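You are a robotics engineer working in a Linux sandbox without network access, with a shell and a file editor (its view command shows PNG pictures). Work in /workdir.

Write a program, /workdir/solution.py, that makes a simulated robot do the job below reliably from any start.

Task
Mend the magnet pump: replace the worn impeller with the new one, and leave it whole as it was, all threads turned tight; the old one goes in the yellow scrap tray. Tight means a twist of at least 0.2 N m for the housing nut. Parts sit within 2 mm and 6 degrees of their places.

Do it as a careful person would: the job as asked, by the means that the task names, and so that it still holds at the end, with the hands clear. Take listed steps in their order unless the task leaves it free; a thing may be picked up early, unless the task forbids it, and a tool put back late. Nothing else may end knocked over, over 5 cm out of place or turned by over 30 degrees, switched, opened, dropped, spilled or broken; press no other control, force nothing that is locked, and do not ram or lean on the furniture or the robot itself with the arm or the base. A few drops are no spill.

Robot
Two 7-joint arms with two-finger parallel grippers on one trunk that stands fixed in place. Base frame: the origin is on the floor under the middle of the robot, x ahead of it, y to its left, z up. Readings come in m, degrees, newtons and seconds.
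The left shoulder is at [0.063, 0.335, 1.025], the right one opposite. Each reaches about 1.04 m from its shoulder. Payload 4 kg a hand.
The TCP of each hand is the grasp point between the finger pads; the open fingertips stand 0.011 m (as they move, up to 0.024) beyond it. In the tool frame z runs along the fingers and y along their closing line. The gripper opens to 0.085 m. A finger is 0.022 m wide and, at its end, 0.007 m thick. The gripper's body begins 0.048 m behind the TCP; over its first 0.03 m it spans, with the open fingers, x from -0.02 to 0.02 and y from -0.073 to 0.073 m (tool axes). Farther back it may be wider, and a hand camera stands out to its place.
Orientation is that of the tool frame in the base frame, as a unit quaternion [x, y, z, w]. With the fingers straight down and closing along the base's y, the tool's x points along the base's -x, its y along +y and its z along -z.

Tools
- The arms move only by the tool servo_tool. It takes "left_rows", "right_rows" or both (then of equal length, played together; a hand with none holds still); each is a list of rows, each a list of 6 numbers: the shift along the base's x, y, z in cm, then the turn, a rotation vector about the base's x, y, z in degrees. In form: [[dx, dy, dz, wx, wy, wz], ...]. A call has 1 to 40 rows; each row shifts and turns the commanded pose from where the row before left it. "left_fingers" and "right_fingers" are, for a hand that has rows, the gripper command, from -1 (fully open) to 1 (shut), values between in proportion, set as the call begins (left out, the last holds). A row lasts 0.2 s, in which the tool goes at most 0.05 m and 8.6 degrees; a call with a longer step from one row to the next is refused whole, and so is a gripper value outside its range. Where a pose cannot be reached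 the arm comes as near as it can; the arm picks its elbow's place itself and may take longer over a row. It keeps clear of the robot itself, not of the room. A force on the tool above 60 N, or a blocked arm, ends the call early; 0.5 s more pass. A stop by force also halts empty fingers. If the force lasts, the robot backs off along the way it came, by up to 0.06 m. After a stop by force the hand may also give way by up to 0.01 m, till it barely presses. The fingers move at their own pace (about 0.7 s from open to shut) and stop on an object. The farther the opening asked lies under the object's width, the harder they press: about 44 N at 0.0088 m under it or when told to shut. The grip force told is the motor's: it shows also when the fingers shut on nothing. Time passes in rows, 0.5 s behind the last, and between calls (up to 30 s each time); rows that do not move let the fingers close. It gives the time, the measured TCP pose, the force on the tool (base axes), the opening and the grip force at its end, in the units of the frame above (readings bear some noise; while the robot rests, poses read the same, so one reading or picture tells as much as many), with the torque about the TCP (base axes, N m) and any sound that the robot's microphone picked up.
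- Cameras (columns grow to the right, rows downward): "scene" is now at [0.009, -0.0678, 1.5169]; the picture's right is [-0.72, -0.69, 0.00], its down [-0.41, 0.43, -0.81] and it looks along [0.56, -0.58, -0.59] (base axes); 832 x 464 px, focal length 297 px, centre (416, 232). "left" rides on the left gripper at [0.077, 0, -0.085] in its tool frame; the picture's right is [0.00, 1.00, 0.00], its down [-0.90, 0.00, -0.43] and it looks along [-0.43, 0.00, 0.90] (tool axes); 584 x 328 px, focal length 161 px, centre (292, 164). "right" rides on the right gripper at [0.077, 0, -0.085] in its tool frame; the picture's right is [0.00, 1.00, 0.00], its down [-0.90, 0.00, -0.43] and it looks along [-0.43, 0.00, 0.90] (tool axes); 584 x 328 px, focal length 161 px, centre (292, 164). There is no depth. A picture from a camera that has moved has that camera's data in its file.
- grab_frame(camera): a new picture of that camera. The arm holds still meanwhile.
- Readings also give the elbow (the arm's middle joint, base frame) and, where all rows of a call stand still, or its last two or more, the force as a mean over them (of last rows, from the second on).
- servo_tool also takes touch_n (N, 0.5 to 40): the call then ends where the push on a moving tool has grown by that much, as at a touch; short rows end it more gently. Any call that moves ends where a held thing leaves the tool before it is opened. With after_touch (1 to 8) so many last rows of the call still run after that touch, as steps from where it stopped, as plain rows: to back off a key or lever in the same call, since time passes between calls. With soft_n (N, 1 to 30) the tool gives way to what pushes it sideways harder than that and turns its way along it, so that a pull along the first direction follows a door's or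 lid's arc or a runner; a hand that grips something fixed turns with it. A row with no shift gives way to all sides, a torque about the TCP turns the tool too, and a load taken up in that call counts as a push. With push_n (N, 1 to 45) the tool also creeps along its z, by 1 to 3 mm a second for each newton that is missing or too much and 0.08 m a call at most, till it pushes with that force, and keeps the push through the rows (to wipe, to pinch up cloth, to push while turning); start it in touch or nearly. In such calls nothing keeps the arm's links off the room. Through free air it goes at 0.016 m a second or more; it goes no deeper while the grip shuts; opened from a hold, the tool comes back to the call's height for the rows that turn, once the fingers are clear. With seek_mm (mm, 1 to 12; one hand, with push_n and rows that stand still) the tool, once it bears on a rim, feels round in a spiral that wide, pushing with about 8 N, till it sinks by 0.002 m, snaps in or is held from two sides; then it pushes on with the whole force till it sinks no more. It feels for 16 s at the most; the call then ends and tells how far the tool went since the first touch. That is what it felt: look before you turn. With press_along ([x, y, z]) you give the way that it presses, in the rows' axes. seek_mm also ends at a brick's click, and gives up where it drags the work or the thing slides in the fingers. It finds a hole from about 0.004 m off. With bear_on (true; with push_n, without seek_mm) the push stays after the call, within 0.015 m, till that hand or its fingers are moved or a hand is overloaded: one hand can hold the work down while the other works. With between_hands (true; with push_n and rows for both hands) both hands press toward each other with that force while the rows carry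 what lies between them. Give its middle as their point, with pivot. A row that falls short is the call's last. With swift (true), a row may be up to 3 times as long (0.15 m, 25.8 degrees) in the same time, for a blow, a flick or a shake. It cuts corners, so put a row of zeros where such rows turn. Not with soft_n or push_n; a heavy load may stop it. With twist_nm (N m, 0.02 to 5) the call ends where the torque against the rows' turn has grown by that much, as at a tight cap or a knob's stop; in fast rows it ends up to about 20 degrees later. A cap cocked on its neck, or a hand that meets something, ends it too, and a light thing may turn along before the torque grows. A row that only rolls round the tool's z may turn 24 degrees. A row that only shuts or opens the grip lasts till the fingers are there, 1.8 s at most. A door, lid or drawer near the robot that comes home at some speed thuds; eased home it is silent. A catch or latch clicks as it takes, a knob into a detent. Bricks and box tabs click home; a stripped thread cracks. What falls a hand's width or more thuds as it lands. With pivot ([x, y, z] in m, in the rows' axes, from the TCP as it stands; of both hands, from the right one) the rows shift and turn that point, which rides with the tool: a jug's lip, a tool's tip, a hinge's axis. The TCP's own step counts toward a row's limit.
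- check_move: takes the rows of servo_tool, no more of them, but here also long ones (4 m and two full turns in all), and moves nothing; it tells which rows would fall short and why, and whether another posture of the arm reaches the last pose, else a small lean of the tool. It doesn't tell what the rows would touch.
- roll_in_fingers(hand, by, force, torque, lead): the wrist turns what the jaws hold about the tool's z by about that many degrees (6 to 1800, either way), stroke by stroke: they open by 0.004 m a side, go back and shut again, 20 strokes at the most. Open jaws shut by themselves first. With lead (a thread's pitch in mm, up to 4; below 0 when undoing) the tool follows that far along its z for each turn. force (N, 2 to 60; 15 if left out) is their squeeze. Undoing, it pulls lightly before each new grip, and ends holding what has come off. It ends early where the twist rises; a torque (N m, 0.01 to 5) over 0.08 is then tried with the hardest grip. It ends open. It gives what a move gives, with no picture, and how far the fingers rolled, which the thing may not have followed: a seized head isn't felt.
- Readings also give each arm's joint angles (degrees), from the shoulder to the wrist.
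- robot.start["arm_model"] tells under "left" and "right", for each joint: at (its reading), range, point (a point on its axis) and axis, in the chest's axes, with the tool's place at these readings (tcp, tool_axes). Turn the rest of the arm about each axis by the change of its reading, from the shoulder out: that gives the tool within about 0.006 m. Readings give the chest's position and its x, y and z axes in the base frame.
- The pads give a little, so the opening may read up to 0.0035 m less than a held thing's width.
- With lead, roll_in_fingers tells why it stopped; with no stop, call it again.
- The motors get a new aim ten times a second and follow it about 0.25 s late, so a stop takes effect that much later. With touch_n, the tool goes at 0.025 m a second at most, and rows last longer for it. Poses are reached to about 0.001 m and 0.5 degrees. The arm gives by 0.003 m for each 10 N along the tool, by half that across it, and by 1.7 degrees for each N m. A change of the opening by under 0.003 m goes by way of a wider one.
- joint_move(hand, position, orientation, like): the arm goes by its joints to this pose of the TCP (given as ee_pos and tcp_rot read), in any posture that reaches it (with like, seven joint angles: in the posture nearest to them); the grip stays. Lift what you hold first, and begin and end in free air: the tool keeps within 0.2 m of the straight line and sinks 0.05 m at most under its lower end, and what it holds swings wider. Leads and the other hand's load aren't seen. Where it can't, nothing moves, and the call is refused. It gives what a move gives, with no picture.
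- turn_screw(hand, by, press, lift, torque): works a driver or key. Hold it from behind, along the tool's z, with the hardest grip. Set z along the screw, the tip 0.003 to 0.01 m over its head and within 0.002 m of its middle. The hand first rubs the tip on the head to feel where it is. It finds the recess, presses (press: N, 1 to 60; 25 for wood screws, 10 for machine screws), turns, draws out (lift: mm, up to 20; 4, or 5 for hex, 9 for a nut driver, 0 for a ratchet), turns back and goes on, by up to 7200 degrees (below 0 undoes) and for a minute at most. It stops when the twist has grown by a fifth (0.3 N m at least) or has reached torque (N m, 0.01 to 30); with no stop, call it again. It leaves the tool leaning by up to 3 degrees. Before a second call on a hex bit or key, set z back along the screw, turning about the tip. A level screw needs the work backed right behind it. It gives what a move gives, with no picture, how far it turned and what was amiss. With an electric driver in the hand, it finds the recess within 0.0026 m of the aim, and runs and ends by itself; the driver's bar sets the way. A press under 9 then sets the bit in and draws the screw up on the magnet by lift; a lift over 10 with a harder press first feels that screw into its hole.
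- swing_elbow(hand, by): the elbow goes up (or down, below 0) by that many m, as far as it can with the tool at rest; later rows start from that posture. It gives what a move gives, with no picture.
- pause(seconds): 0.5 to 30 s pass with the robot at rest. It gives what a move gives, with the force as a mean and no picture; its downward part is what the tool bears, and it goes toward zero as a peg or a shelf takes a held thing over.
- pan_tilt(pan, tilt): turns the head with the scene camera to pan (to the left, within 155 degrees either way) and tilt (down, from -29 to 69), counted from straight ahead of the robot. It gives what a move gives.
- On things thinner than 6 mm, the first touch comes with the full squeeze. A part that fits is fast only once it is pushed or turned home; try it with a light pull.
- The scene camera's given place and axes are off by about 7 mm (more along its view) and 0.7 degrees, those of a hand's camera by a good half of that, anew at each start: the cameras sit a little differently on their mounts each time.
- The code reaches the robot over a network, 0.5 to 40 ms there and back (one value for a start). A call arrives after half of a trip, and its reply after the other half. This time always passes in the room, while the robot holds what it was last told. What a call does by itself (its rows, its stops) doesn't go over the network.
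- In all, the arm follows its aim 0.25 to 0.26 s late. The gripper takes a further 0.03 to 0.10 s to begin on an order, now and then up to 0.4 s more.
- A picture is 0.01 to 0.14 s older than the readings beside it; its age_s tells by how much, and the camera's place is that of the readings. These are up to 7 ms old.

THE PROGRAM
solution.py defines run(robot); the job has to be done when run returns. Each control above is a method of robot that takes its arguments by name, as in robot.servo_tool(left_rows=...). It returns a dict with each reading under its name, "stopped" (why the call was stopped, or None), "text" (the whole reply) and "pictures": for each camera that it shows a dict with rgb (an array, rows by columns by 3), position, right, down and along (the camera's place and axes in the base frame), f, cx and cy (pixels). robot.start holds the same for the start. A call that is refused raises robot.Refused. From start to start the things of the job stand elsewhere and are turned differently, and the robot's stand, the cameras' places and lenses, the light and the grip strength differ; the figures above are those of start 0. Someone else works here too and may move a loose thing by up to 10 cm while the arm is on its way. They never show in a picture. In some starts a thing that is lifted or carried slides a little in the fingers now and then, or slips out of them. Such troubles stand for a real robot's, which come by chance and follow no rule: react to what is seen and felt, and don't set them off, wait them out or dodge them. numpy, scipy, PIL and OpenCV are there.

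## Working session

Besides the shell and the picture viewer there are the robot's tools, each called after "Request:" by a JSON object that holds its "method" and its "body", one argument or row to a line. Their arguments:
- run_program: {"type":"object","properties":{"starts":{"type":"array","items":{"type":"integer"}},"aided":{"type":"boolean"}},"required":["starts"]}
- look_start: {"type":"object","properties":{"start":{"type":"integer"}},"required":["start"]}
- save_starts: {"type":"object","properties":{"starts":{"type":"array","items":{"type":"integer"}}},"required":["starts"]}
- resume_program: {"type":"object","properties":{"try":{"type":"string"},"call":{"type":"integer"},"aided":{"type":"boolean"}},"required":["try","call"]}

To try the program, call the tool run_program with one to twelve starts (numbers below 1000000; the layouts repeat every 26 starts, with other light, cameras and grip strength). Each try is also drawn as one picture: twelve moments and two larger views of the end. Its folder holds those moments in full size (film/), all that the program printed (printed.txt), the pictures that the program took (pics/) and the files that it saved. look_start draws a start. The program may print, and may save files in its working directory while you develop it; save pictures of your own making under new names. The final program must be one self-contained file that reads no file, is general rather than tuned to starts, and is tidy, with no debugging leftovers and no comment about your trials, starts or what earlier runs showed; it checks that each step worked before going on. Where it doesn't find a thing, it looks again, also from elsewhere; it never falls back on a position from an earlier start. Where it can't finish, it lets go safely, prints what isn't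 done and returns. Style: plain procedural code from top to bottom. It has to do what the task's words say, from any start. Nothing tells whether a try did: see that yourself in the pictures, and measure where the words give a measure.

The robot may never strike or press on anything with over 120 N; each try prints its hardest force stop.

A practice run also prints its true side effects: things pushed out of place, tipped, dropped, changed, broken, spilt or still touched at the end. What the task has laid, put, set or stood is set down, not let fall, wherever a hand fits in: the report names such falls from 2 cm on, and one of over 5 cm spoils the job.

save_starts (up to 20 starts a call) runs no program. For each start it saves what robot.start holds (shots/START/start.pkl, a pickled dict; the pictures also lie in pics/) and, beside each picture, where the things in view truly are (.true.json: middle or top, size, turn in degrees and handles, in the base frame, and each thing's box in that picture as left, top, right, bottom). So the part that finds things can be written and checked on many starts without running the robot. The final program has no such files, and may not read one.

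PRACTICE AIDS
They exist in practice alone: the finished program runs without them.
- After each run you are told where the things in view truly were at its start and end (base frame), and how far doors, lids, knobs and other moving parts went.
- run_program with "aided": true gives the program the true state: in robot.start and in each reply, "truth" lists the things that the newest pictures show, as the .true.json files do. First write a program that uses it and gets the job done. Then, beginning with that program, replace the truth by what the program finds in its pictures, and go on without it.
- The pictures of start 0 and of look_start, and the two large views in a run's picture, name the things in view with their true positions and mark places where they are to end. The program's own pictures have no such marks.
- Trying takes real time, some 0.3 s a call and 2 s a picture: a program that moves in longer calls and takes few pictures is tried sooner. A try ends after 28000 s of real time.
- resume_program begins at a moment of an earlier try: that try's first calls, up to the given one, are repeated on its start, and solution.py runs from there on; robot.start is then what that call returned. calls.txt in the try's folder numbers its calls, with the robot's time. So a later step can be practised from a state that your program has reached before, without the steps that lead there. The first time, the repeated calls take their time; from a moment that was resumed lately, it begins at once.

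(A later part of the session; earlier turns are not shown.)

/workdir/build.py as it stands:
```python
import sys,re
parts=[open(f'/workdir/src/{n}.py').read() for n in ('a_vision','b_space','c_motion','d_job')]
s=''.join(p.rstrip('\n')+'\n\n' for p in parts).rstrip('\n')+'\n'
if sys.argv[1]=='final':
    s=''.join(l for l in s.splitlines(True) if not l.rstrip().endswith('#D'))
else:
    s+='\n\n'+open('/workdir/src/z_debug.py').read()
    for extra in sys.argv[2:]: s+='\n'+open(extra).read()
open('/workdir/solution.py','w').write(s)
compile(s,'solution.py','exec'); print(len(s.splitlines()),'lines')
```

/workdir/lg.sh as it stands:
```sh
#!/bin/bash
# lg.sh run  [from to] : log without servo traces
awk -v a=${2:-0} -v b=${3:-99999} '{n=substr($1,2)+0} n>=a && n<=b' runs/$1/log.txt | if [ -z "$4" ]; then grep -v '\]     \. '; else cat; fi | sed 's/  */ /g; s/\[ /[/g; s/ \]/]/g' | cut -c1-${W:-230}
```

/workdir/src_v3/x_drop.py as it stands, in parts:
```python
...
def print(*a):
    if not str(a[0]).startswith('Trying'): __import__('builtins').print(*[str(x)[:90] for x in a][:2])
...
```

```bash
cd /workdir; for s in 119 122 112; do echo == $s; grep -E "\] (twist|snug|MISHAP|found|set down|home|  no thread)|over seat" runs/031_start$s/log.txt | cut -c1-150; done; echo; W=230 ./lg.sh 031_start122 795 850 1 | grep -E "twist" | cut -c1-260
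```

```text
== 119
[33 68] found new impeller [ 0.6245 -0.3308  0.7256  0.      0.      8.3432] ERR [0.6 0.3 0.2] tilt 0/0 turn 8.3/-80.0
[102 250] set down first nut [ 1.2    -0.1    -0.9575 -0.1889  0.1732 -0.1649] [   0.6891   -0.0102    0.7246   -0.1889    0.1732 -138.1636]
[179 419] MISHAP the second nut slipped out of the fingers
[194 444] found second nut [  0.6282  -0.0525   0.732   71.9968 -12.5604  -5.3456] ERR [-0.1  0.9  0.2] tilt 73/73 turn -5.3/74.0
[210 474] set down second nut [ 0.0674 -0.6951 -0.7193 -0.2943 -0.0284 -0.2639] [  0.596   -0.0548   0.7248  -0.0486   0.0988 106.7156]
[282 638] set down third nut [-0.1     0.      0.3425 -0.3364 -0.0704  0.1016] [   0.592    -0.2502    0.7259   -0.3364   -0.0704 -156.3466]
[297 660] set down housing [-0.4266 -0.3355 -0.5518  0.1785  0.0875  0.1367] [  0.6475  -0.4622   0.725    0.1783   0.0882 -12.1813]
[320 690] set down worn impeller [ 0.2474  0.8511  0.0004  0.0346 -0.1555  0.0094] [  0.7604  -0.3171   0.7296   0.0346  -0.1554 -28.6865]
[338 713] home new impeller [ 0.4703  0.2113  0.098  -0.2192  0.205  53.3456]
[341 716]   over seat new impeller [-0.8843 -1.741  -0.192  -2.4515  1.9479  0.    ] 0.842
[363 743] home housing [-0.339   0.7523 -0.3989  0.0138  0.1871 -0.301 ]
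[366 745]   over seat housing [-0.0861  0.4917 -0.0831 -0.1382  0.0872 -0.127 ] 0.785
[421 890] snug first nut 11
[424 892]   over seat first nut [ 0.0887  0.0644 -0.8208  0.1916 -0.0736  0.    ] 0.753
[481 1030] snug second nut 11
[484 1032]   over seat second nut [ 0.5033  0.1743 -0.0486  0.5488  0.0456  0.    ] 0.824
[534 1159] snug third nut 11
[537 1161]   over seat third nut [ 0.7677 -0.1777 -0.2015 -0.0793 -0.7285  0.    ] 0.797
[547 1178] twist first nut 0.370 1 14.210 41.600
[554 1188] twist first nut 0.370 2 42.127 41.900
[560 1200] twist second nut 0.370 1 20.228 42.100
[570 1212] twist second nut 0.370 2 43.717 41.700
[577 1224] twist third nut 0.370 1 32.059 41.700
[584 1233] twist third nut 0.370 2 38.772 41.600
== 122
[33 65] found new impeller [ 0.5877 -0.2347  0.7252  0.      0.     12.8254] ERR [0.7 0.1 0.1] tilt 1/0 turn 12.8/117.0
[126 269] set down first nut [-0.2     2.1     1.1107  0.0409 -0.107  -0.1649] [   0.6879   -0.0079    0.7263    0.0409   -0.107  -138.1636]
[203 436] set down second nut [ 0.      1.5     0.5107  0.1678  0.2773 -0.052 ] [   0.6158   -0.0364    0.7257    0.1678    0.2773 -152.3444]
[279 599] set down third nut [ 0.1     0.8    -0.3893 -0.2371  0.5217 -0.3129] [  0.7637  -0.2934   0.7248  -0.2371   0.5217 122.6144]
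[295 618] MISHAP the housing slipped out of the fingers
[310 643] found housing [  0.6627   0.036    0.7418  -6.316  -13.876   35.546 ] ERR [ 0.6 -0.6  0.8] tilt 15/16 turn 35.5/34.0
[326 674] set down housing [-0.2228  0.9454  0.1617  0.1358 -0.1429 -0.256 ] [ 0.6159  0.0751  0.7253  0.1342 -0.1438 32.1247]
[346 704] set down worn impeller [ 0.2957  0.0742  0.1014 -0.023  -0.1033 -0.4189] [ 0.6444 -0.3819  0.7293 -0.0234 -0.1015 -5.175 ]
[368 731] home new impeller [-0.756   0.4438 -0.2007 -0.0935  0.0662 62.2422]
[371 733]   over seat new impeller [-1.3948 -1.2868 -0.2072 -2.3948  1.4327  0.    ] 0.853
[397 763] home housing [ 0.3276  0.6298  0.3573  0.0356 -0.2914 -0.0452]
[400 765]   over seat housing [-0.5148  0.2704  0.1448 -0.3067  0.3661  0.8657] 0.892
[402 770] MISHAP the first nut is not where it was
[418 795] found first nut [  0.6898  -0.0033   0.7385 -91.8487  -8.3166  -0.4403] ERR [-0.5 -0.9  1. ] tilt 92/90 turn -0.4/96.0
[436 821] set down first nut [ 0.9609  1.0448  0.4791  0.      0.     -0.0454] [  0.6853  -0.0041   0.7384 -80.38   -44.2951  22.9939]
[450 846] found first nut [  0.6873  -0.0036   0.7372 -79.042  -43.253   16.5732] ERR [ 0.4 -0.9  0.2] tilt 90/90 turn 16.6/119.0
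[468 870] set down first nut [ 0.3987 -0.1302  0.7744 -0.2147 -0.1399 -0.2934] [  0.6806   0.0033   0.7324 -65.5391 -36.9849  17.2891]
[482 893] found first nut [  0.6807   0.0033   0.7314 -61.9426 -35.5798   0.2236] ERR [-0.2 -0.8  0. ] tilt 71/73 turn 0.2/115.0
[501 924] set down first nut [-0.8606  0.5479 -0.1453  0.4277  0.1288 -0.1186] [   0.6391    0.0388    0.725     0.462     0.1218 -132.3754]
[524 960]   no thread
[582 1107] snug first nut 11
[585 1109]   over seat first nut [-0.0104  0.1046 -0.4     0.0877 -0.0089  0.    ] 0.863
[650 1247] snug second nut 11
[653 1249]   over seat second nut [ 0.3887  0.0344 -0.4431  0.1382 -0.3261  0.    ] 0.795
[667 1266] MISHAP the third nut slipped out of the fingers
[682 1290] found third nut [  0.7469  -0.3403   0.7542 180.       0.     -87.1141] ERR [-0.1 -0.3  0.9] tilt 180/180 turn -87.1/91.0
[700 1320] set down third nut [ 0.0097 -0.8676  0.8877  0.1808 -0.3412  0.1304] [  0.6585  -0.5378   0.7503 -53.9336 104.8689 135.1821]
[714 1347] found third nut [  0.6458  -0.5412   0.7313 -30.3589  64.4148  13.6056] ERR [-0.7 -0.3 -0. ] tilt 71/73 turn 13.6/-22.0
[730 1375] set down third nut [-0.281  -0.7504  0.4211  0.1823 -0.1305  0.1571] [ 0.6678 -0.5307  0.7257  0.0232 -0.1636  0.0452]
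[792 1516] snug third nut 11
[795 1518]   over seat third nut [ 0.1624  0.012  -0.9067 -0.0249 -0.2747  0.    ] 0.838
[805 1534] twist first nut 0.370 1 6.260 49.900
[813 1546] twist first nut 0.370 2 36.048 50.400
[819 1559] twist second nut 0.370 1 12.732 50.300
[831 1572] twist second nut 0.370 2 41.992 50.600
[842 1590] twist third nut 0.370 1 9.411 50.600
[852 1602] twist third nut 0.370 2 38.537 50.900
== 112
[33 67] found new impeller [  0.6082  -0.3997   0.725    0.       0.     -33.3899] ERR [ 0.2  0.2 -0.3] tilt 0/0 turn -33.4/167.0
[112 256] set down first nut [-1.7     0.9    -0.1888 -0.066  -0.148  -0.0579] [   0.6864   -0.0091    0.7248   -0.066    -0.148  -138.0566]
[194 427] set down second nut [-0.4    -1.1     0.3112 -0.3611  0.0284 -0.0002] [   0.6116   -0.0394    0.7253   -0.3611    0.0284 -152.122 ]
[273 594] set down third nut [-0.4    -0.6     1.1112 -0.2336  0.1054  0.1562] [   0.6275   -0.2868    0.7261   -0.2336    0.1054 -175.4142]
[292 618] set down housing [ 0.7129  2.1721  0.3833 -0.0252  0.0142 -0.2907] [ 0.6127  0.0721  0.7254 -0.022   0.0141 34.7943]
[315 649] set down worn impeller [ 0.6604  1.7975  0.0001 -0.0143  0.116  -0.2828] [  0.7486  -0.3482   0.729   -0.0148   0.1161 -16.9122]
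[336 675] home new impeller [ 0.7717  0.2044 -0.1992 -0.0921 -0.1076 18.4191]
[339 678]   over seat new impeller [-0.51   -1.014  -0.0429 -0.5362  1.1894  0.    ] 0.857
[354 698] home housing [ 0.1485  0.0405 -0.0229 -0.0997  0.2883 -0.0182]
[357 701]   over seat housing [-0.0882 -0.0657 -0.0196 -0.149   0.1225  0.8779] 0.840
[415 852] snug first nut 11
[418 854]   over seat first nut [ 0.0679  0.2157 -0.2169  0.4605 -0.0767  0.    ] 0.822
[473 988] snug second nut 11
[476 990]   over seat second nut [ 0.0687  0.0417 -0.0078  0.0935 -0.0869  0.    ] 0.784
[534 1122] snug third nut 11
[537 1124]   over seat third nut [ 0.3963 -0.1037 -0.3534 -0.2289 -0.7959  0.    ] 0.892
[547 1140] twist first nut 0.370 1 13.866 38.900
[557 1154] twist first nut 0.370 2 42.293 39.000
[567 1168] twist second nut 0.370 1 23.491 38.700
[578 1183] twist second nut 0.370 2 21.699 38.600
[590 1199] twist third nut 0.370 1 30.717 38.500
[603 1214] twist third nut 0.370 2 29.956 39.000

[805 1534] twist first nut 0.370 1 6.260 49.900
[813 1546] twist first nut 0.370 2 36.048 50.400
[819 1559] twist second nut 0.370 1 12.732 50.300
[831 1572] twist second nut 0.370 2 41.992 50.600
[842 1590] twist third nut 0.370 1 9.411 50.600
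```

View /workdir/runs/031_start122/film.png

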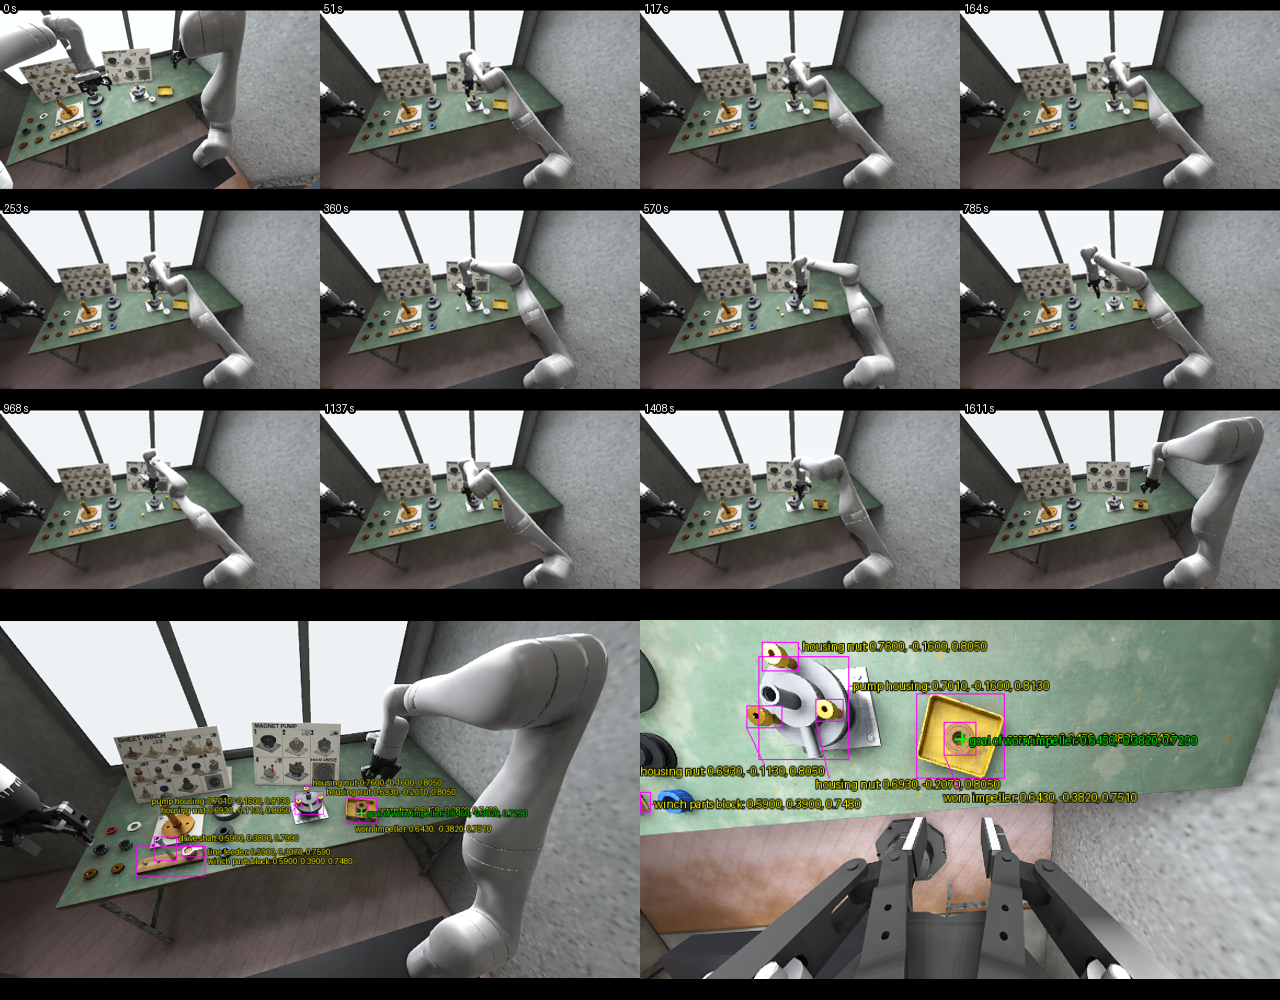

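```bash
cd /workdir; python3 build.py final; md5sum solution.py; python3 - <<'E'
import ast,re
s=open('/workdir/solution.py').read(); t=ast.parse(s)
names=[n.id for n in ast.walk(t) if isinstance(n,ast.Name) and isinstance(n.ctx,ast.Load)]
defs=[n.name for n in t.body if isinstance(n,(ast.FunctionDef,ast.ClassDef))]+[x.id for n in t.body if isinstance(n,ast.Assign) for tt in n.targets for x in ast.walk(tt) if isinstance(x,ast.Name)]
print('unused top-level:',[d for d in defs if d not in names])
for f in [n for n in t.body if isinstance(n,ast.FunctionDef)]:
    st={x.id for x in ast.walk(f) if isinstance(x,ast.Name) and isinstance(x.ctx,ast.Store)}|{a.arg for a in f.args.args}
    ld={x.id for x in ast.walk(f) if isinstance(x,ast.Name) and isinstance(x.ctx,ast.Load)}
    if st-ld-{'_'}: print(f.name,st-ld-{'_'})
import builtins
allst={x.id for x in ast.walk(t) if isinstance(x,ast.Name) and isinstance(x.ctx,ast.Store)}|{a.arg for x in ast.walk(t) if isinstance(x,ast.arguments) for a in x.args+([x.vararg] if x.vararg else [])+([x.kwarg] if x.kwarg else [])}|{x.name for x in ast.walk(t) if isinstance(x,(ast.FunctionDef,ast.ClassDef,ast.ExceptHandler))}|{(a.asname or a.name) for x in ast.walk(t) if isinstance(x,(ast.Import,ast.ImportFrom)) for a in x.names}
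print('undefined:',set(names)-allst-set(dir(builtins)))
print(re.findall(r'open\(|pickle|truth|start\s*\d',s))
E
```

```text
1541 lines
31d8091e3c8c7e53fd9817c4e3917b3f  solution.py
unused top-level: ['run']
undefined: set()
[]
```

Request:
{"method": "run_program", "body": {
  "starts": [124,125,126,127,128,129,130,131,132,133,134,135]
}}

```text
start 124: the program ran to its end; ended at 1223 s after 613 calls; force stops 0; side effects: none; picture: runs/032_start124/film.png
truly, at the start (base frame, m): new impeller middle [0.776, -0.13, 0.747], turned 40.0 degrees; pump housing middle [0.702, -0.26, 0.813], turned -90.0 degrees; housing nut middle [0.76, -0.26, 0.805], turned -90.0 degrees; housing nut middle [0.693, -0.213, 0.805], turned -90.0 degrees; housing nut middle [0.693, -0.307, 0.805], turned -90.0 degrees; yellow scrap tray top [0.75, -0.45, 0.729], turned -90.0 degrees; crown ring middle [0.575, 0.1, 0.734], turned -90.0 degrees; line feeder middle [0.59, 0.207, 0.759], turned -90.0 degrees; tailing jaw middle [0.67, 0.105, 0.739], turned -90.0 degrees; drive shaft middle [0.59, 0.28, 0.799], turned -90.0 degrees; winch drum middle [0.805, 0.095, 0.765], turned -90.0 degrees; winch parts block middle [0.59, 0.29, 0.748], turned -90.0 degrees; scrap tray middle [0.75, -0.45, 0.74], turned -90.0 degrees; gear pin middle [0.59, 0.33, 0.742], turned -90.0 degrees
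truly, at the end (base frame, m): new impeller middle [0.709, -0.26, 0.779], turned 0.0 degrees; pump housing middle [0.703, -0.26, 0.813], turned -90.0 degrees; housing nut middle [0.76, -0.26, 0.805], turned 43.0 degrees; housing nut middle [0.693, -0.213, 0.805], turned 1.0 degrees; housing nut middle [0.693, -0.307, 0.805], turned 31.0 degrees; worn impeller middle [0.745, -0.449, 0.751], turned -106.0 degrees; yellow scrap tray top [0.75, -0.45, 0.729], turned -90.0 degrees; scrap tray middle [0.75, -0.45, 0.74], turned -90.0 degrees; drive shaft middle [0.59, 0.28, 0.799], turned -90.0 degrees; leaflet middle [0.954, -0.204, 0.858], turned -91.0 degrees; gear pin middle [0.59, 0.33, 0.742], turned -90.0 degrees; winch parts block middle [0.59, 0.29, 0.748], turned -90.0 degrees; line feeder middle [0.59, 0.207, 0.759], turned -90.0 degrees
Trying again: the second nut slipped out of the fingers.
The pump is mended.

start 125: the program ran to its end; ended at 1182 s after 573 calls; force stops 0; side effects: none; picture: runs/032_start125/film.png
truly, at the start (base frame, m): new impeller middle [0.701, -0.003, 0.747], turned 178.0 degrees; pump housing middle [0.702, -0.16, 0.813], turned -90.0 degrees; housing nut middle [0.76, -0.16, 0.805], turned -90.0 degrees; housing nut middle [0.693, -0.113, 0.805], turned -90.0 degrees; housing nut middle [0.693, -0.207, 0.805], turned -90.0 degrees; yellow scrap tray top [0.654, -0.317, 0.729], turned 173.0 degrees; crown ring middle [0.575, 0.2, 0.734], turned -90.0 degrees; line feeder middle [0.59, 0.307, 0.759], turned -90.0 degrees; tailing jaw middle [0.67, 0.205, 0.739], turned -90.0 degrees; drive shaft middle [0.59, 0.38, 0.799], turned -90.0 degrees; winch parts block middle [0.59, 0.39, 0.748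], turned -90.0 degrees
truly, at the end (base frame, m): new impeller middle [0.71, -0.161, 0.779], turned -149.0 degrees; pump housing middle [0.702, -0.161, 0.813], turned -90.0 degrees; housing nut middle [0.76, -0.16, 0.805], turned 27.0 degrees; housing nut middle [0.693, -0.113, 0.805], turned 12.0 degrees; housing nut middle [0.693, -0.207, 0.805], turned 9.0 degrees; worn impeller middle [0.652, -0.318, 0.751], turned -179.0 degrees; yellow scrap tray top [0.654, -0.317, 0.729], turned 173.0 degrees; scrap tray middle [0.654, -0.317, 0.74], turned 173.0 degrees; drive shaft middle [0.59, 0.38, 0.799], turned -90.0 degrees; line feeder middle [0.59, 0.307, 0.759], turned -90.0 degrees; gear pin middle [0.59, 0.43, 0.742], turned -90.0 degrees; leaflet middle [0.96, -0.225, 0.858], turned -86.0 degrees; winch parts block middle [0.59, 0.39, 0.748], turned -90.0 degrees
The pump is mended.

start 126: the program ran to its end; ended at 1186 s after 590 calls; force stops 0; side effects: none; picture: runs/032_start126/film.png
truly, at the start (base frame, m): new impeller middle [0.561, -0.303, 0.747], turned 54.0 degrees; pump housing middle [0.702, -0.16, 0.813], turned -90.0 degrees; housing nut middle [0.76, -0.16, 0.805], turned -90.0 degrees; housing nut middle [0.693, -0.113, 0.805], turned -90.0 degrees; housing nut middle [0.693, -0.207, 0.805], turned -90.0 degrees; yellow scrap tray top [0.696, -0.354, 0.729], turned 165.0 degrees; crown ring middle [0.575, 0.2, 0.734], turned -90.0 degrees; tailing jaw middle [0.67, 0.205, 0.739], turned -90.0 degrees; line feeder middle [0.59, 0.307, 0.759], turned -90.0 degrees; drive shaft middle [0.59, 0.38, 0.799], turned -90.0 degrees; scrap tray middle [0.696, -0.354, 0.74], turned 165.0 degrees; winch drum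 middle [0.805, 0.195, 0.765], turned -90.0 degrees
truly, at the end (base frame, m): new impeller middle [0.709, -0.16, 0.779], turned 96.0 degrees; pump housing middle [0.701, -0.16, 0.813], turned -90.0 degrees; housing nut middle [0.76, -0.16, 0.805], turned 41.0 degrees; housing nut middle [0.693, -0.113, 0.805], turned 24.0 degrees; housing nut middle [0.693, -0.207, 0.805], turned 28.0 degrees; worn impeller middle [0.696, -0.354, 0.751], turned 178.0 degrees; yellow scrap tray top [0.696, -0.354, 0.729], turned 165.0 degrees; scrap tray middle [0.696, -0.354, 0.74], turned 165.0 degrees; drive shaft middle [0.59, 0.38, 0.799], turned -90.0 degrees; line feeder middle [0.59, 0.307, 0.759], turned -90.0 degrees; leaflet middle [0.945, -0.142, 0.858], turned -107.0 degrees; gear pin middle [0.59, 0.43, 0.742], turned -90.0 degrees; winch parts block middle [0.59, 0.39, 0.748], turned -90.0 degrees
The pump is mended.

start 127: the program ran to its end; ended at 1225 s after 625 calls; force stops 0; side effects: none; picture: runs/032_start127/film.png
truly, at the start (base frame, m): new impeller middle [0.826, -0.206, 0.747], turned 136.0 degrees; pump housing middle [0.702, -0.21, 0.813], turned -90.0 degrees; housing nut middle [0.76, -0.21, 0.805], turned -90.0 degrees; housing nut middle [0.693, -0.163, 0.805], turned -90.0 degrees; housing nut middle [0.693, -0.257, 0.805], turned -90.0 degrees; yellow scrap tray top [0.592, -0.446, 0.729], turned 83.0 degrees; scrap tray middle [0.592, -0.446, 0.74], turned 83.0 degrees; crown ring middle [0.575, 0.15, 0.734], turned -90.0 degrees; line feeder middle [0.59, 0.257, 0.759], turned -90.0 degrees; tailing jaw middle [0.67, 0.155, 0.739], turned -90.0 degrees; drive shaft middle [0.59, 0.33, 0.799], turned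 -90.0 degrees; winch drum middle [0.805, 0.145, 0.765], turned -90.0 degrees; winch parts block middle [0.59, 0.34, 0.748], turned -90.0 degrees
truly, at the end (base frame, m): pump housing middle [0.702, -0.21, 0.813], turned -90.0 degrees; housing nut middle [0.76, -0.21, 0.805], turned 25.0 degrees; housing nut middle [0.693, -0.163, 0.805], turned 33.0 degrees; housing nut middle [0.693, -0.257, 0.805], turned 28.0 degrees; worn impeller middle [0.591, -0.444, 0.751], turned -113.0 degrees; yellow scrap tray top [0.592, -0.446, 0.729], turned 83.0 degrees; scrap tray middle [0.592, -0.446, 0.74], turned 83.0 degrees; drive shaft middle [0.59, 0.33, 0.799], turned -90.0 degrees; gear pin middle [0.59, 0.38, 0.742], turned -90.0 degrees; line feeder middle [0.59, 0.257, 0.759], turned -90.0 degrees; winch parts block middle [0.59, 0.34, 0.748], turned -90.0 degrees
The pump is mended.

start 128: the program ran to its end; ended at 1178 s after 580 calls; force stops 0; side effects: none; picture: runs/032_start128/film.png
truly, at the start (base frame, m): new impeller middle [0.569, -0.146, 0.747], turned -167.0 degrees; pump housing middle [0.702, -0.16, 0.813], turned -90.0 degrees; housing nut middle [0.76, -0.16, 0.805], turned -90.0 degrees; housing nut middle [0.693, -0.113, 0.805], turned -90.0 degrees; housing nut middle [0.693, -0.207, 0.805], turned -90.0 degrees; yellow scrap tray top [0.75, -0.35, 0.729], turned -90.0 degrees; crown ring middle [0.575, 0.2, 0.734], turned -90.0 degrees; tailing jaw middle [0.67, 0.205, 0.739], turned -90.0 degrees; line feeder middle [0.59, 0.307, 0.759], turned -90.0 degrees; drive shaft middle [0.59, 0.38, 0.799], turned -90.0 degrees; winch drum middle [0.805, 0.195, 0.765], turned -90.0 degrees
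truly, at the end (base frame, m): new impeller middle [0.71, -0.161, 0.779], turned -127.0 degrees; pump housing middle [0.702, -0.16, 0.813], turned -90.0 degrees; housing nut middle [0.76, -0.16, 0.805], turned 42.0 degrees; housing nut middle [0.693, -0.113, 0.805], turned 24.0 degrees; housing nut middle [0.693, -0.207, 0.805], turned 30.0 degrees; worn impeller middle [0.748, -0.349, 0.751], turned -77.0 degrees; yellow scrap tray top [0.75, -0.35, 0.729], turned -90.0 degrees; scrap tray middle [0.75, -0.35, 0.74], turned -90.0 degrees; drive shaft middle [0.59, 0.38, 0.799], turned -90.0 degrees; line feeder middle [0.59, 0.307, 0.759], turned -90.0 degrees; gear pin middle [0.59, 0.43, 0.742], turned -90.0 degrees; winch parts block middle [0.59, 0.39, 0.748], turned -90.0 degrees
The pump is mended.

start 129: the program ran to its end; ended at 1204 s after 595 calls; force stops 0; side effects: none; picture: runs/032_start129/film.png
truly, at the start (base frame, m): new impeller middle [0.589, -0.268, 0.747], turned -72.0 degrees; pump housing middle [0.702, -0.16, 0.813], turned -90.0 degrees; housing nut middle [0.76, -0.16, 0.805], turned -90.0 degrees; housing nut middle [0.693, -0.113, 0.805], turned -90.0 degrees; housing nut middle [0.693, -0.207, 0.805], turned -90.0 degrees; yellow scrap tray top [0.75, -0.35, 0.729], turned -90.0 degrees; crown ring middle [0.575, 0.2, 0.734], turned -90.0 degrees; line feeder middle [0.59, 0.307, 0.759], turned -90.0 degrees; tailing jaw middle [0.67, 0.205, 0.739], turned -90.0 degrees
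truly, at the end (base frame, m): new impeller middle [0.71, -0.16, 0.779], turned -19.0 degrees; pump housing middle [0.703, -0.16, 0.813], turned -90.0 degrees; housing nut middle [0.76, -0.16, 0.805], turned 42.0 degrees; housing nut middle [0.693, -0.113, 0.805], turned 25.0 degrees; housing nut middle [0.693, -0.207, 0.805], turned 30.0 degrees; worn impeller middle [0.745, -0.349, 0.751], turned -76.0 degrees; yellow scrap tray top [0.75, -0.35, 0.729], turned -90.0 degrees; scrap tray middle [0.75, -0.35, 0.74], turned -90.0 degrees; drive shaft middle [0.59, 0.38, 0.799], turned -90.0 degrees; line feeder middle [0.59, 0.307, 0.759], turned -90.0 degrees; gear pin middle [0.59, 0.43, 0.742], turned -90.0 degrees; winch parts block middle [0.59, 0.39, 0.748], turned -90.0 degrees; leaflet middle [1.037, -0.165, 0.858], turned -96.0 degrees
The pump is mended.

start 130: the program ran to its end; ended at 1232 s after 618 calls; force stops 0; side effects: none; picture: runs/032_start130/film.png
truly, at the start (base frame, m): new impeller middle [0.86, -0.292, 0.747], turned 144.0 degrees; pump housing middle [0.702, -0.21, 0.813], turned -90.0 degrees; housing nut middle [0.76, -0.21, 0.805], turned -90.0 degrees; housing nut middle [0.693, -0.163, 0.805], turned -90.0 degrees; housing nut middle [0.693, -0.257, 0.805], turned -90.0 degrees; yellow scrap tray top [0.592, -0.385, 0.729], turned 32.0 degrees; scrap tray middle [0.592, -0.385, 0.74], turned 32.0 degrees; crown ring middle [0.575, 0.15, 0.734], turned -90.0 degrees; tailing jaw middle [0.67, 0.155, 0.739], turned -90.0 degrees; line feeder middle [0.59, 0.257, 0.759], turned -90.0 degrees; drive shaft middle [0.59, 0.33, 0.799], turned -90.0 degrees; winch drum middle [0.805, 0.145, 0.765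], turned -90.0 degrees
truly, at the end (base frame, m): new impeller middle [0.711, -0.21, 0.779], turned -166.0 degrees; pump housing middle [0.702, -0.21, 0.813], turned -90.0 degrees; housing nut middle [0.76, -0.21, 0.805], turned 34.0 degrees; housing nut middle [0.693, -0.163, 0.805], turned 22.0 degrees; housing nut middle [0.693, -0.257, 0.805], turned 12.0 degrees; worn impeller middle [0.592, -0.387, 0.751], turned -151.0 degrees; yellow scrap tray top [0.592, -0.385, 0.729], turned 32.0 degrees; scrap tray middle [0.592, -0.385, 0.74], turned 32.0 degrees; drive shaft middle [0.59, 0.33, 0.799], turned -90.0 degrees; gear pin middle [0.59, 0.38, 0.742], turned -90.0 degrees; line feeder middle [0.59, 0.257, 0.759], turned -90.0 degrees; winch parts block middle [0.59, 0.34, 0.748], turned -90.0 degrees
The pump is mended.

start 131: the program ran to its end; ended at 1259 s after 630 calls; force stops 0; side effects: none; picture: runs/032_start131/film.png
truly, at the start (base frame, m): new impeller middle [0.63, -0.401, 0.747], turned -27.0 degrees; pump housing middle [0.702, -0.16, 0.813], turned -90.0 degrees; housing nut middle [0.76, -0.16, 0.805], turned -90.0 degrees; housing nut middle [0.693, -0.113, 0.805], turned -90.0 degrees; housing nut middle [0.693, -0.207, 0.805], turned -90.0 degrees; yellow scrap tray top [0.75, -0.35, 0.729], turned -90.0 degrees; scrap tray middle [0.75, -0.35, 0.74], turned -90.0 degrees; crown ring middle [0.575, 0.2, 0.734], turned -90.0 degrees; line feeder middle [0.59, 0.307, 0.759], turned -90.0 degrees
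truly, at the end (base frame, m): new impeller middle [0.71, -0.16, 0.779], turned 40.0 degrees; pump housing middle [0.701, -0.16, 0.813], turned -90.0 degrees; housing nut middle [0.76, -0.16, 0.805], turned 42.0 degrees; housing nut middle [0.693, -0.113, 0.805], turned 30.0 degrees; housing nut middle [0.693, -0.207, 0.805], turned 28.0 degrees; worn impeller middle [0.748, -0.348, 0.751], turned -137.0 degrees; yellow scrap tray top [0.75, -0.35, 0.729], turned -90.0 degrees; scrap tray middle [0.75, -0.35, 0.74], turned -90.0 degrees; leaflet middle [0.997, -0.273, 0.858], turned -75.0 degrees; drive shaft middle [0.59, 0.38, 0.799], turned -90.0 degrees; line feeder middle [0.59, 0.307, 0.759], turned -90.0 degrees; gear pin middle [0.59, 0.43, 0.742], turned -90.0 degrees; winch parts block middle [0.59, 0.39, 0.748], turned -90.0 degrees
The pump is mended.

start 132: the program ran to its end; ended at 1192 s after 566 calls; force stops 0; side effects: none; picture: runs/032_start132/film.png
truly, at the start (base frame, m): new impeller middle [0.712, 0.01, 0.747], turned -157.0 degrees; pump housing middle [0.702, -0.16, 0.813], turned -90.0 degrees; housing nut middle [0.76, -0.16, 0.805], turned -90.0 degrees; housing nut middle [0.693, -0.113, 0.805], turned -90.0 degrees; housing nut middle [0.693, -0.207, 0.805], turned -90.0 degrees; yellow scrap tray top [0.651, -0.366, 0.729], turned 66.0 degrees; scrap tray middle [0.651, -0.366, 0.74], turned 66.0 degrees; crown ring middle [0.575, 0.2, 0.734], turned -90.0 degrees; line feeder middle [0.59, 0.307, 0.759], turned -90.0 degrees
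truly, at the end (base frame, m): new impeller middle [0.711, -0.16, 0.779], turned -125.0 degrees; pump housing middle [0.703, -0.161, 0.813], turned -90.0 degrees; housing nut middle [0.76, -0.16, 0.805], turned -18.0 degrees; housing nut middle [0.693, -0.113, 0.805], turned 30.0 degrees; housing nut middle [0.693, -0.207, 0.805], turned 32.0 degrees; worn impeller middle [0.652, -0.366, 0.751], turned -154.0 degrees; yellow scrap tray top [0.651, -0.366, 0.729], turned 66.0 degrees; scrap tray middle [0.651, -0.366, 0.74], turned 66.0 degrees; drive shaft middle [0.59, 0.38, 0.799], turned -90.0 degrees; line feeder middle [0.59, 0.307, 0.759], turned -90.0 degrees; gear pin middle [0.59, 0.43, 0.742], turned -90.0 degrees; winch parts block middle [0.59, 0.39, 0.748], turned -90.0 degrees
The pump is mended.

start 133: the program ran to its end; ended at 1374 s after 718 calls; force stops 0; side effects: none; picture: runs/032_start133/film.png
truly, at the start (base frame, m): new impeller middle [0.714, -0.003, 0.747], turned 51.0 degrees; pump housing middle [0.702, -0.16, 0.813], turned -90.0 degrees; housing nut middle [0.76, -0.16, 0.805], turned -90.0 degrees; housing nut middle [0.693, -0.113, 0.805], turned -90.0 degrees; housing nut middle [0.693, -0.207, 0.805], turned -90.0 degrees; yellow scrap tray top [0.75, -0.35, 0.729], turned -90.0 degrees; crown ring middle [0.575, 0.2, 0.734], turned -90.0 degrees; line feeder middle [0.59, 0.307, 0.759], turned -90.0 degrees; tailing jaw middle [0.67, 0.205, 0.739], turned -90.0 degrees; scrap tray middle [0.75, -0.35, 0.74], turned -90.0 degrees; drive shaft middle [0.59, 0.38, 0.799], turned -90.0 degrees; winch parts block middle [0.59, 0.39, 0.748], turned -90.0 degrees
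truly, at the end (base frame, m): new impeller middle [0.71, -0.159, 0.779], turned 128.0 degrees; pump housing middle [0.702, -0.16, 0.813], turned -90.0 degrees; housing nut middle [0.76, -0.16, 0.805], turned 38.0 degrees; housing nut middle [0.693, -0.113, 0.805], turned 73.0 degrees; housing nut middle [0.693, -0.207, 0.805], turned 36.0 degrees; worn impeller middle [0.747, -0.349, 0.751], turned -137.0 degrees; yellow scrap tray top [0.75, -0.35, 0.729], turned -90.0 degrees; scrap tray middle [0.75, -0.35, 0.74], turned -90.0 degrees; leaflet middle [0.946, -0.285, 0.858], turned -92.0 degrees; drive shaft middle [0.59, 0.38, 0.799], turned -90.0 degrees; line feeder middle [0.59, 0.307, 0.759], turned -90.0 degrees; winch parts block middle [0.59, 0.39, 0.748], turned -90.0 degrees
Trying again: the second nut slipped out of the fingers.
Trying again: the new impeller does not go home.
The pump is mended.

start 134: the program ran to its end; ended at 1222 s after 597 calls; force stops 0; side effects: none; picture: runs/032_start134/film.png
truly, at the start (base frame, m): new impeller middle [0.661, -0.02, 0.747], turned -14.0 degrees; pump housing middle [0.702, -0.16, 0.813], turned -90.0 degrees; housing nut middle [0.76, -0.16, 0.805], turned -90.0 degrees; housing nut middle [0.693, -0.113, 0.805], turned -90.0 degrees; housing nut middle [0.693, -0.207, 0.805], turned -90.0 degrees; yellow scrap tray top [0.68, -0.305, 0.729], turned -7.0 degrees; crown ring middle [0.575, 0.2, 0.734], turned -90.0 degrees; line feeder middle [0.59, 0.307, 0.759], turned -90.0 degrees; tailing jaw middle [0.67, 0.205, 0.739], turned -90.0 degrees; drive shaft middle [0.59, 0.38, 0.799], turned -90.0 degrees; winch parts block middle [0.59, 0.39, 0.748], turned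 -90.0 degrees
truly, at the end (base frame, m): new impeller middle [0.709, -0.16, 0.779], turned 18.0 degrees; pump housing middle [0.703, -0.16, 0.813], turned -90.0 degrees; housing nut middle [0.76, -0.16, 0.805], turned 27.0 degrees; housing nut middle [0.693, -0.113, 0.805], turned 25.0 degrees; housing nut middle [0.693, -0.207, 0.805], turned 28.0 degrees; worn impeller middle [0.68, -0.306, 0.751], turned -148.0 degrees; yellow scrap tray top [0.68, -0.305, 0.729], turned -7.0 degrees; scrap tray middle [0.68, -0.305, 0.74], turned -7.0 degrees; drive shaft middle [0.59, 0.38, 0.799], turned -90.0 degrees; leaflet middle [0.929, -0.148, 0.858], turned -99.0 degrees; line feeder middle [0.59, 0.307, 0.759], turned -90.0 degrees; gear pin middle [0.59, 0.43, 0.742], turned -90.0 degrees; winch parts block middle [0.59, 0.39, 0.748], turned -90.0 degrees
The pump is mended.

start 135: the program ran to its end; ended at 1211 s after 604 calls; force stops 0; side effects: none; picture: runs/032_start135/film.png
truly, at the start (base frame, m): new impeller middle [0.532, -0.323, 0.747], turned -113.0 degrees; pump housing middle [0.702, -0.16, 0.813], turned -90.0 degrees; housing nut middle [0.76, -0.16, 0.805], turned -90.0 degrees; housing nut middle [0.693, -0.113, 0.805], turned -90.0 degrees; housing nut middle [0.693, -0.207, 0.805], turned -90.0 degrees; yellow scrap tray top [0.75, -0.35, 0.729], turned -90.0 degrees; scrap tray middle [0.75, -0.35, 0.74], turned -90.0 degrees; crown ring middle [0.575, 0.2, 0.734], turned -90.0 degrees; line feeder middle [0.59, 0.307, 0.759], turned -90.0 degrees
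truly, at the end (base frame, m): new impeller middle [0.71, -0.161, 0.779], turned -70.0 degrees; pump housing middle [0.703, -0.16, 0.813], turned -90.0 degrees; housing nut middle [0.76, -0.16, 0.805], turned 42.0 degrees; housing nut middle [0.693, -0.113, 0.805], turned 27.0 degrees; housing nut middle [0.693, -0.207, 0.805], turned 30.0 degrees; worn impeller middle [0.747, -0.35, 0.751], turned -106.0 degrees; yellow scrap tray top [0.75, -0.35, 0.729], turned -90.0 degrees; scrap tray middle [0.75, -0.35, 0.74], turned -90.0 degrees; drive shaft middle [0.59, 0.38, 0.799], turned -90.0 degrees; line feeder middle [0.59, 0.307, 0.759], turned -90.0 degrees; gear pin middle [0.59, 0.43, 0.742], turned -90.0 degrees; winch parts block middle [0.59, 0.39, 0.748], turned -90.0 degrees
The pump is mended.
```

```bash
cd /workdir; md5sum solution.py; ls runs/032_start127 | head; head -c 900 runs/032_start127/calls.txt; echo; grep -n "twist_nm" runs/032_start127/calls.txt | tail -8 | cut -c1-400; ls runs/032_start127/pics | grep png | tr '\n' ' '; cat pv.py
```

```text
31d8091e3c8c7e53fd9817c4e3917b3f  solution.py
calls.txt
film
film.png
pics
printed.txt
solution.py
1 3.7 s servo_tool
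2 12.5 s joint_move
3 14.0 s servo_tool
4 14.0 s grab_frame
5 16.8 s servo_tool
6 16.8 s grab_frame
7 19.3 s servo_tool
8 19.3 s grab_frame
9 21.2 s servo_tool
10 21.2 s grab_frame
11 23.8 s servo_tool
12 23.8 s grab_frame
13 26.5 s servo_tool
14 26.5 s grab_frame
15 31.9 s servo_tool
16 31.9 s grab_frame
17 35.8 s servo_tool
18 35.8 s grab_frame
19 39.4 s servo_tool
20 39.4 s grab_frame
21 43.5 s servo_tool
22 43.5 s grab_frame
23 47.6 s servo_tool
24 47.6 s grab_frame
25 51.2 s servo_tool
26 51.2 s grab_frame
27 56.4 s servo_tool
28 56.4 s grab_frame
29 62.0 s servo_tool
30 62.0 s grab_frame
31 67.5 s servo_tool
32 67.5 s grab_frame
33 80.1 s servo_tool
34 83.1 s servo_tool
35 84.1 s servo_tool
36 84.8 s servo_tool
37 85.5 s servo_tool
38 86.8 s servo_tool
39 87.6 s servo_tool
40 88.3 s servo_tool
41 89.0 s servo_tool
42 89.7 s servo_tool
43 90.4 s servo_tool
44 96.0
000_left.png 000_right.png 000_scene.png 005_right.png 007_right.png 010_right.png 012_right.png 014_right.png 017_right.png 020_right.png 022_right.png 025_right.png 027_right.png 030_right.png 032_right.png 035_right.png 038_right.png 041_right.png 139_right.png 142_right.png 228_right.png 231_right.png 314_right.png 316_right.png 324_right.png 327_right.png 335_right.png 337_right.png 345_right.png 347_right.png 350_right.png 358_right.png 360_right.png 361_right.png 367_right.png 369_right.png 373_right.png 377_right.png 379_right.png 386_right.png 389_right.png 393_right.png 395_right.png 399_right.png 407_right.png 409_right.png 412_right.png 417_right.png 419_right.png 429_right.png 431_right.png 435_right.png 440_right.png 442_right.png 497_right.png 499_right.png 502_right.png 507_right.png 509_right.png 566_right.png 568_right.png 571_right.png 575_right.png 577_right.png 624_right.png 677_right.png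 678_right.png # pv.py run:call[,call..] ...  -> /tmp/m.png
import sys
from rv import *
import cv2
L=lib(); ims=[]
for a in sys.argv[1:]:
    run,cs=a.split(':'); V,_=pickle.load(open(f'runs/{run}/views.pkl','rb'))
    calls=[min(v['call'] for v in V if v['call']>=int(c)) for c in cs.split(',')]
    for v in runviews(run,L,calls): ims.append(cv2.putText(v['u8'][:,:,::-1].copy(),f"{run} {v['call']}",(5,15),0,.5,(0,0,255),2))
while len(ims)%3: ims.append(ims[0]*0)
cv2.imwrite('/tmp/m.png',np.vstack([np.hstack(ims[i:i+3]) for i in range(0,len(ims),3)]))
```

View /workdir/runs/032_start127/film.png

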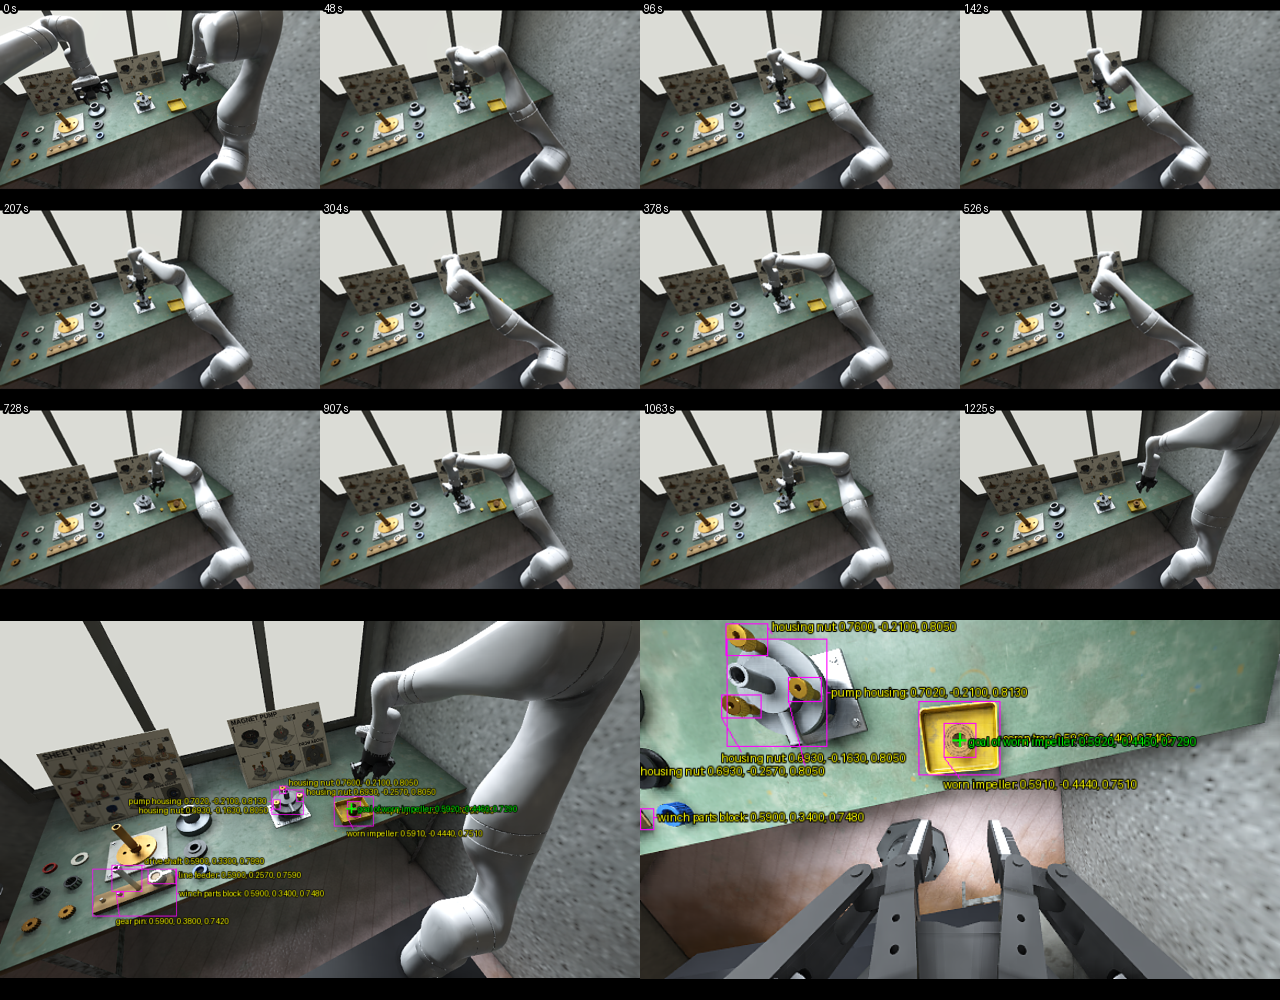

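```bash
cd /workdir; cat runs/032_start133/printed.txt; ls runs/032_start133/pics | grep right.png | tr '\n' ' '; cat > mm.py <<'E'
import sys,cv2,numpy as np
ims=[]
for a in sys.argv[1:]:
    run,cs=a.split(':')
    for c in cs.split(','):
        ims.append(cv2.putText(cv2.imread(f'runs/{run}/pics/{int(c):03d}_right.png'),f'{run} {c}',(5,15),0,.5,(0,0,255),2))
while len(ims)%3: ims.append(ims[0]*0)
cv2.imwrite('/tmp/m.png',np.vstack([np.hstack(ims[i:i+3]) for i in range(0,len(ims),3)]))
E
python3 mm.py 032_start127:377,389,395,399,409,412
```

```text
Trying again: the second nut slipped out of the fingers.
Trying again: the new impeller does not go home.
The pump is mended.
000_right.png 005_right.png 007_right.png 010_right.png 012_right.png 014_right.png 017_right.png 019_right.png 022_right.png 024_right.png 027_right.png 029_right.png 032_right.png 035_right.png 037_right.png 040_right.png 137_right.png 140_right.png 221_right.png 228_right.png 230_right.png 232_right.png 234_right.png 236_right.png 239_right.png 242_right.png 245_right.png 250_right.png 253_right.png 327_right.png 329_right.png 336_right.png 339_right.png 343_right.png 346_right.png 353_right.png 355_right.png 358_right.png 366_right.png 368_right.png 369_right.png 376_right.png 378_right.png 381_right.png 384_right.png 386_right.png 391_right.png 398_right.png 408_right.png 414_right.png 416_right.png 418_right.png 420_right.png 422_right.png 424_right.png 426_right.png 430_right.png 438_right.png 440_right.png 448_right.png 455_right.png 462_right.png 464_right.png 468_right.png 476_right.png 478_right.png 486_right.png 488_right.png 491_right.png 494_right.png 496_right.png 507_right.png 515_right.png 568_right.png 570_right.png 573_right.png 579_right.png 581_right.png 587_right.png 592_right.png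 653_right.png 655_right.png 658_right.png 662_right.png 665_right.png 711_right.png 772_right.png 773_right.png 
```

View /tmp/m.png

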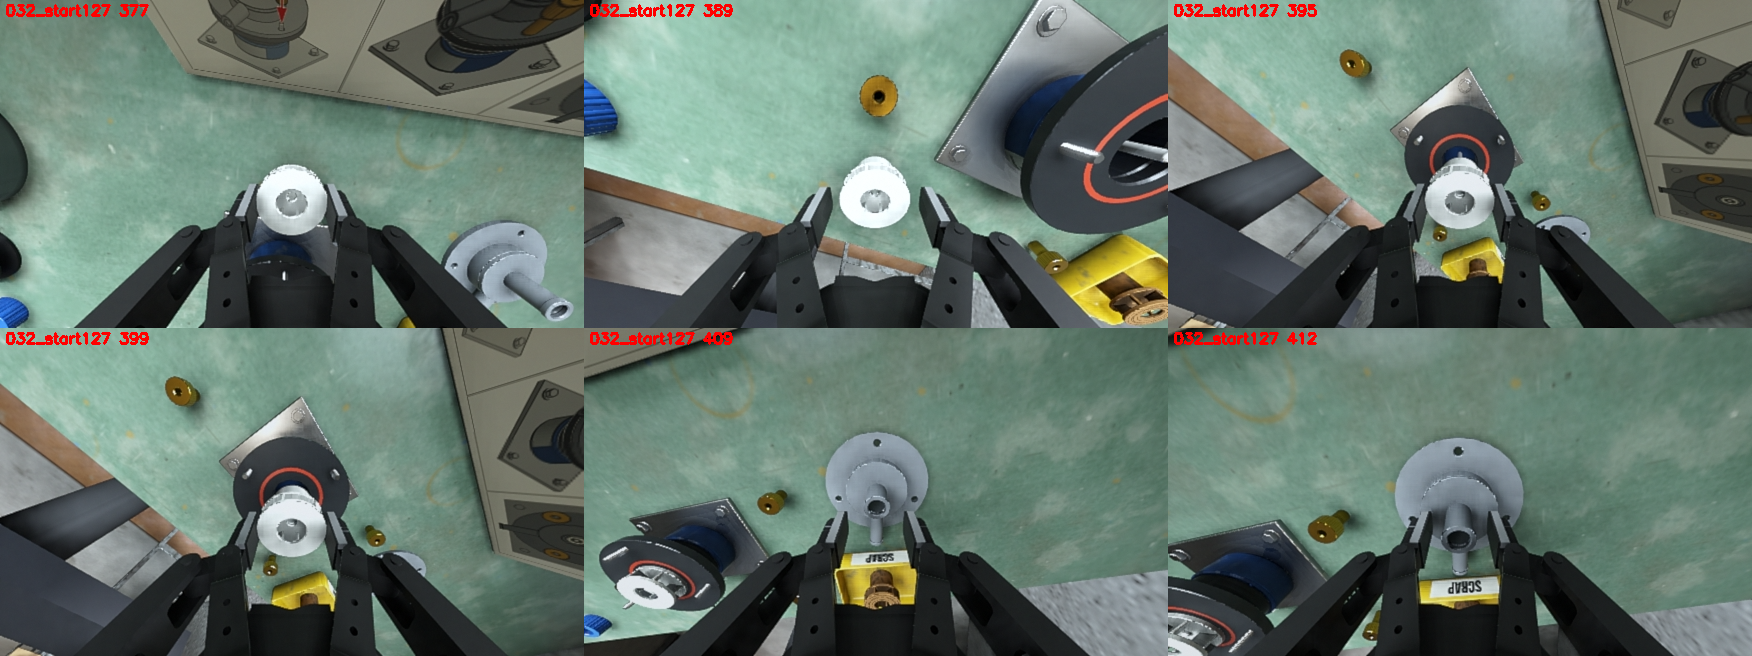

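```bash
cd /workdir; python3 mm.py 032_start133:381,386,391,398,408,414,418,422,430,440,462,468
```

```text
(no output)
```

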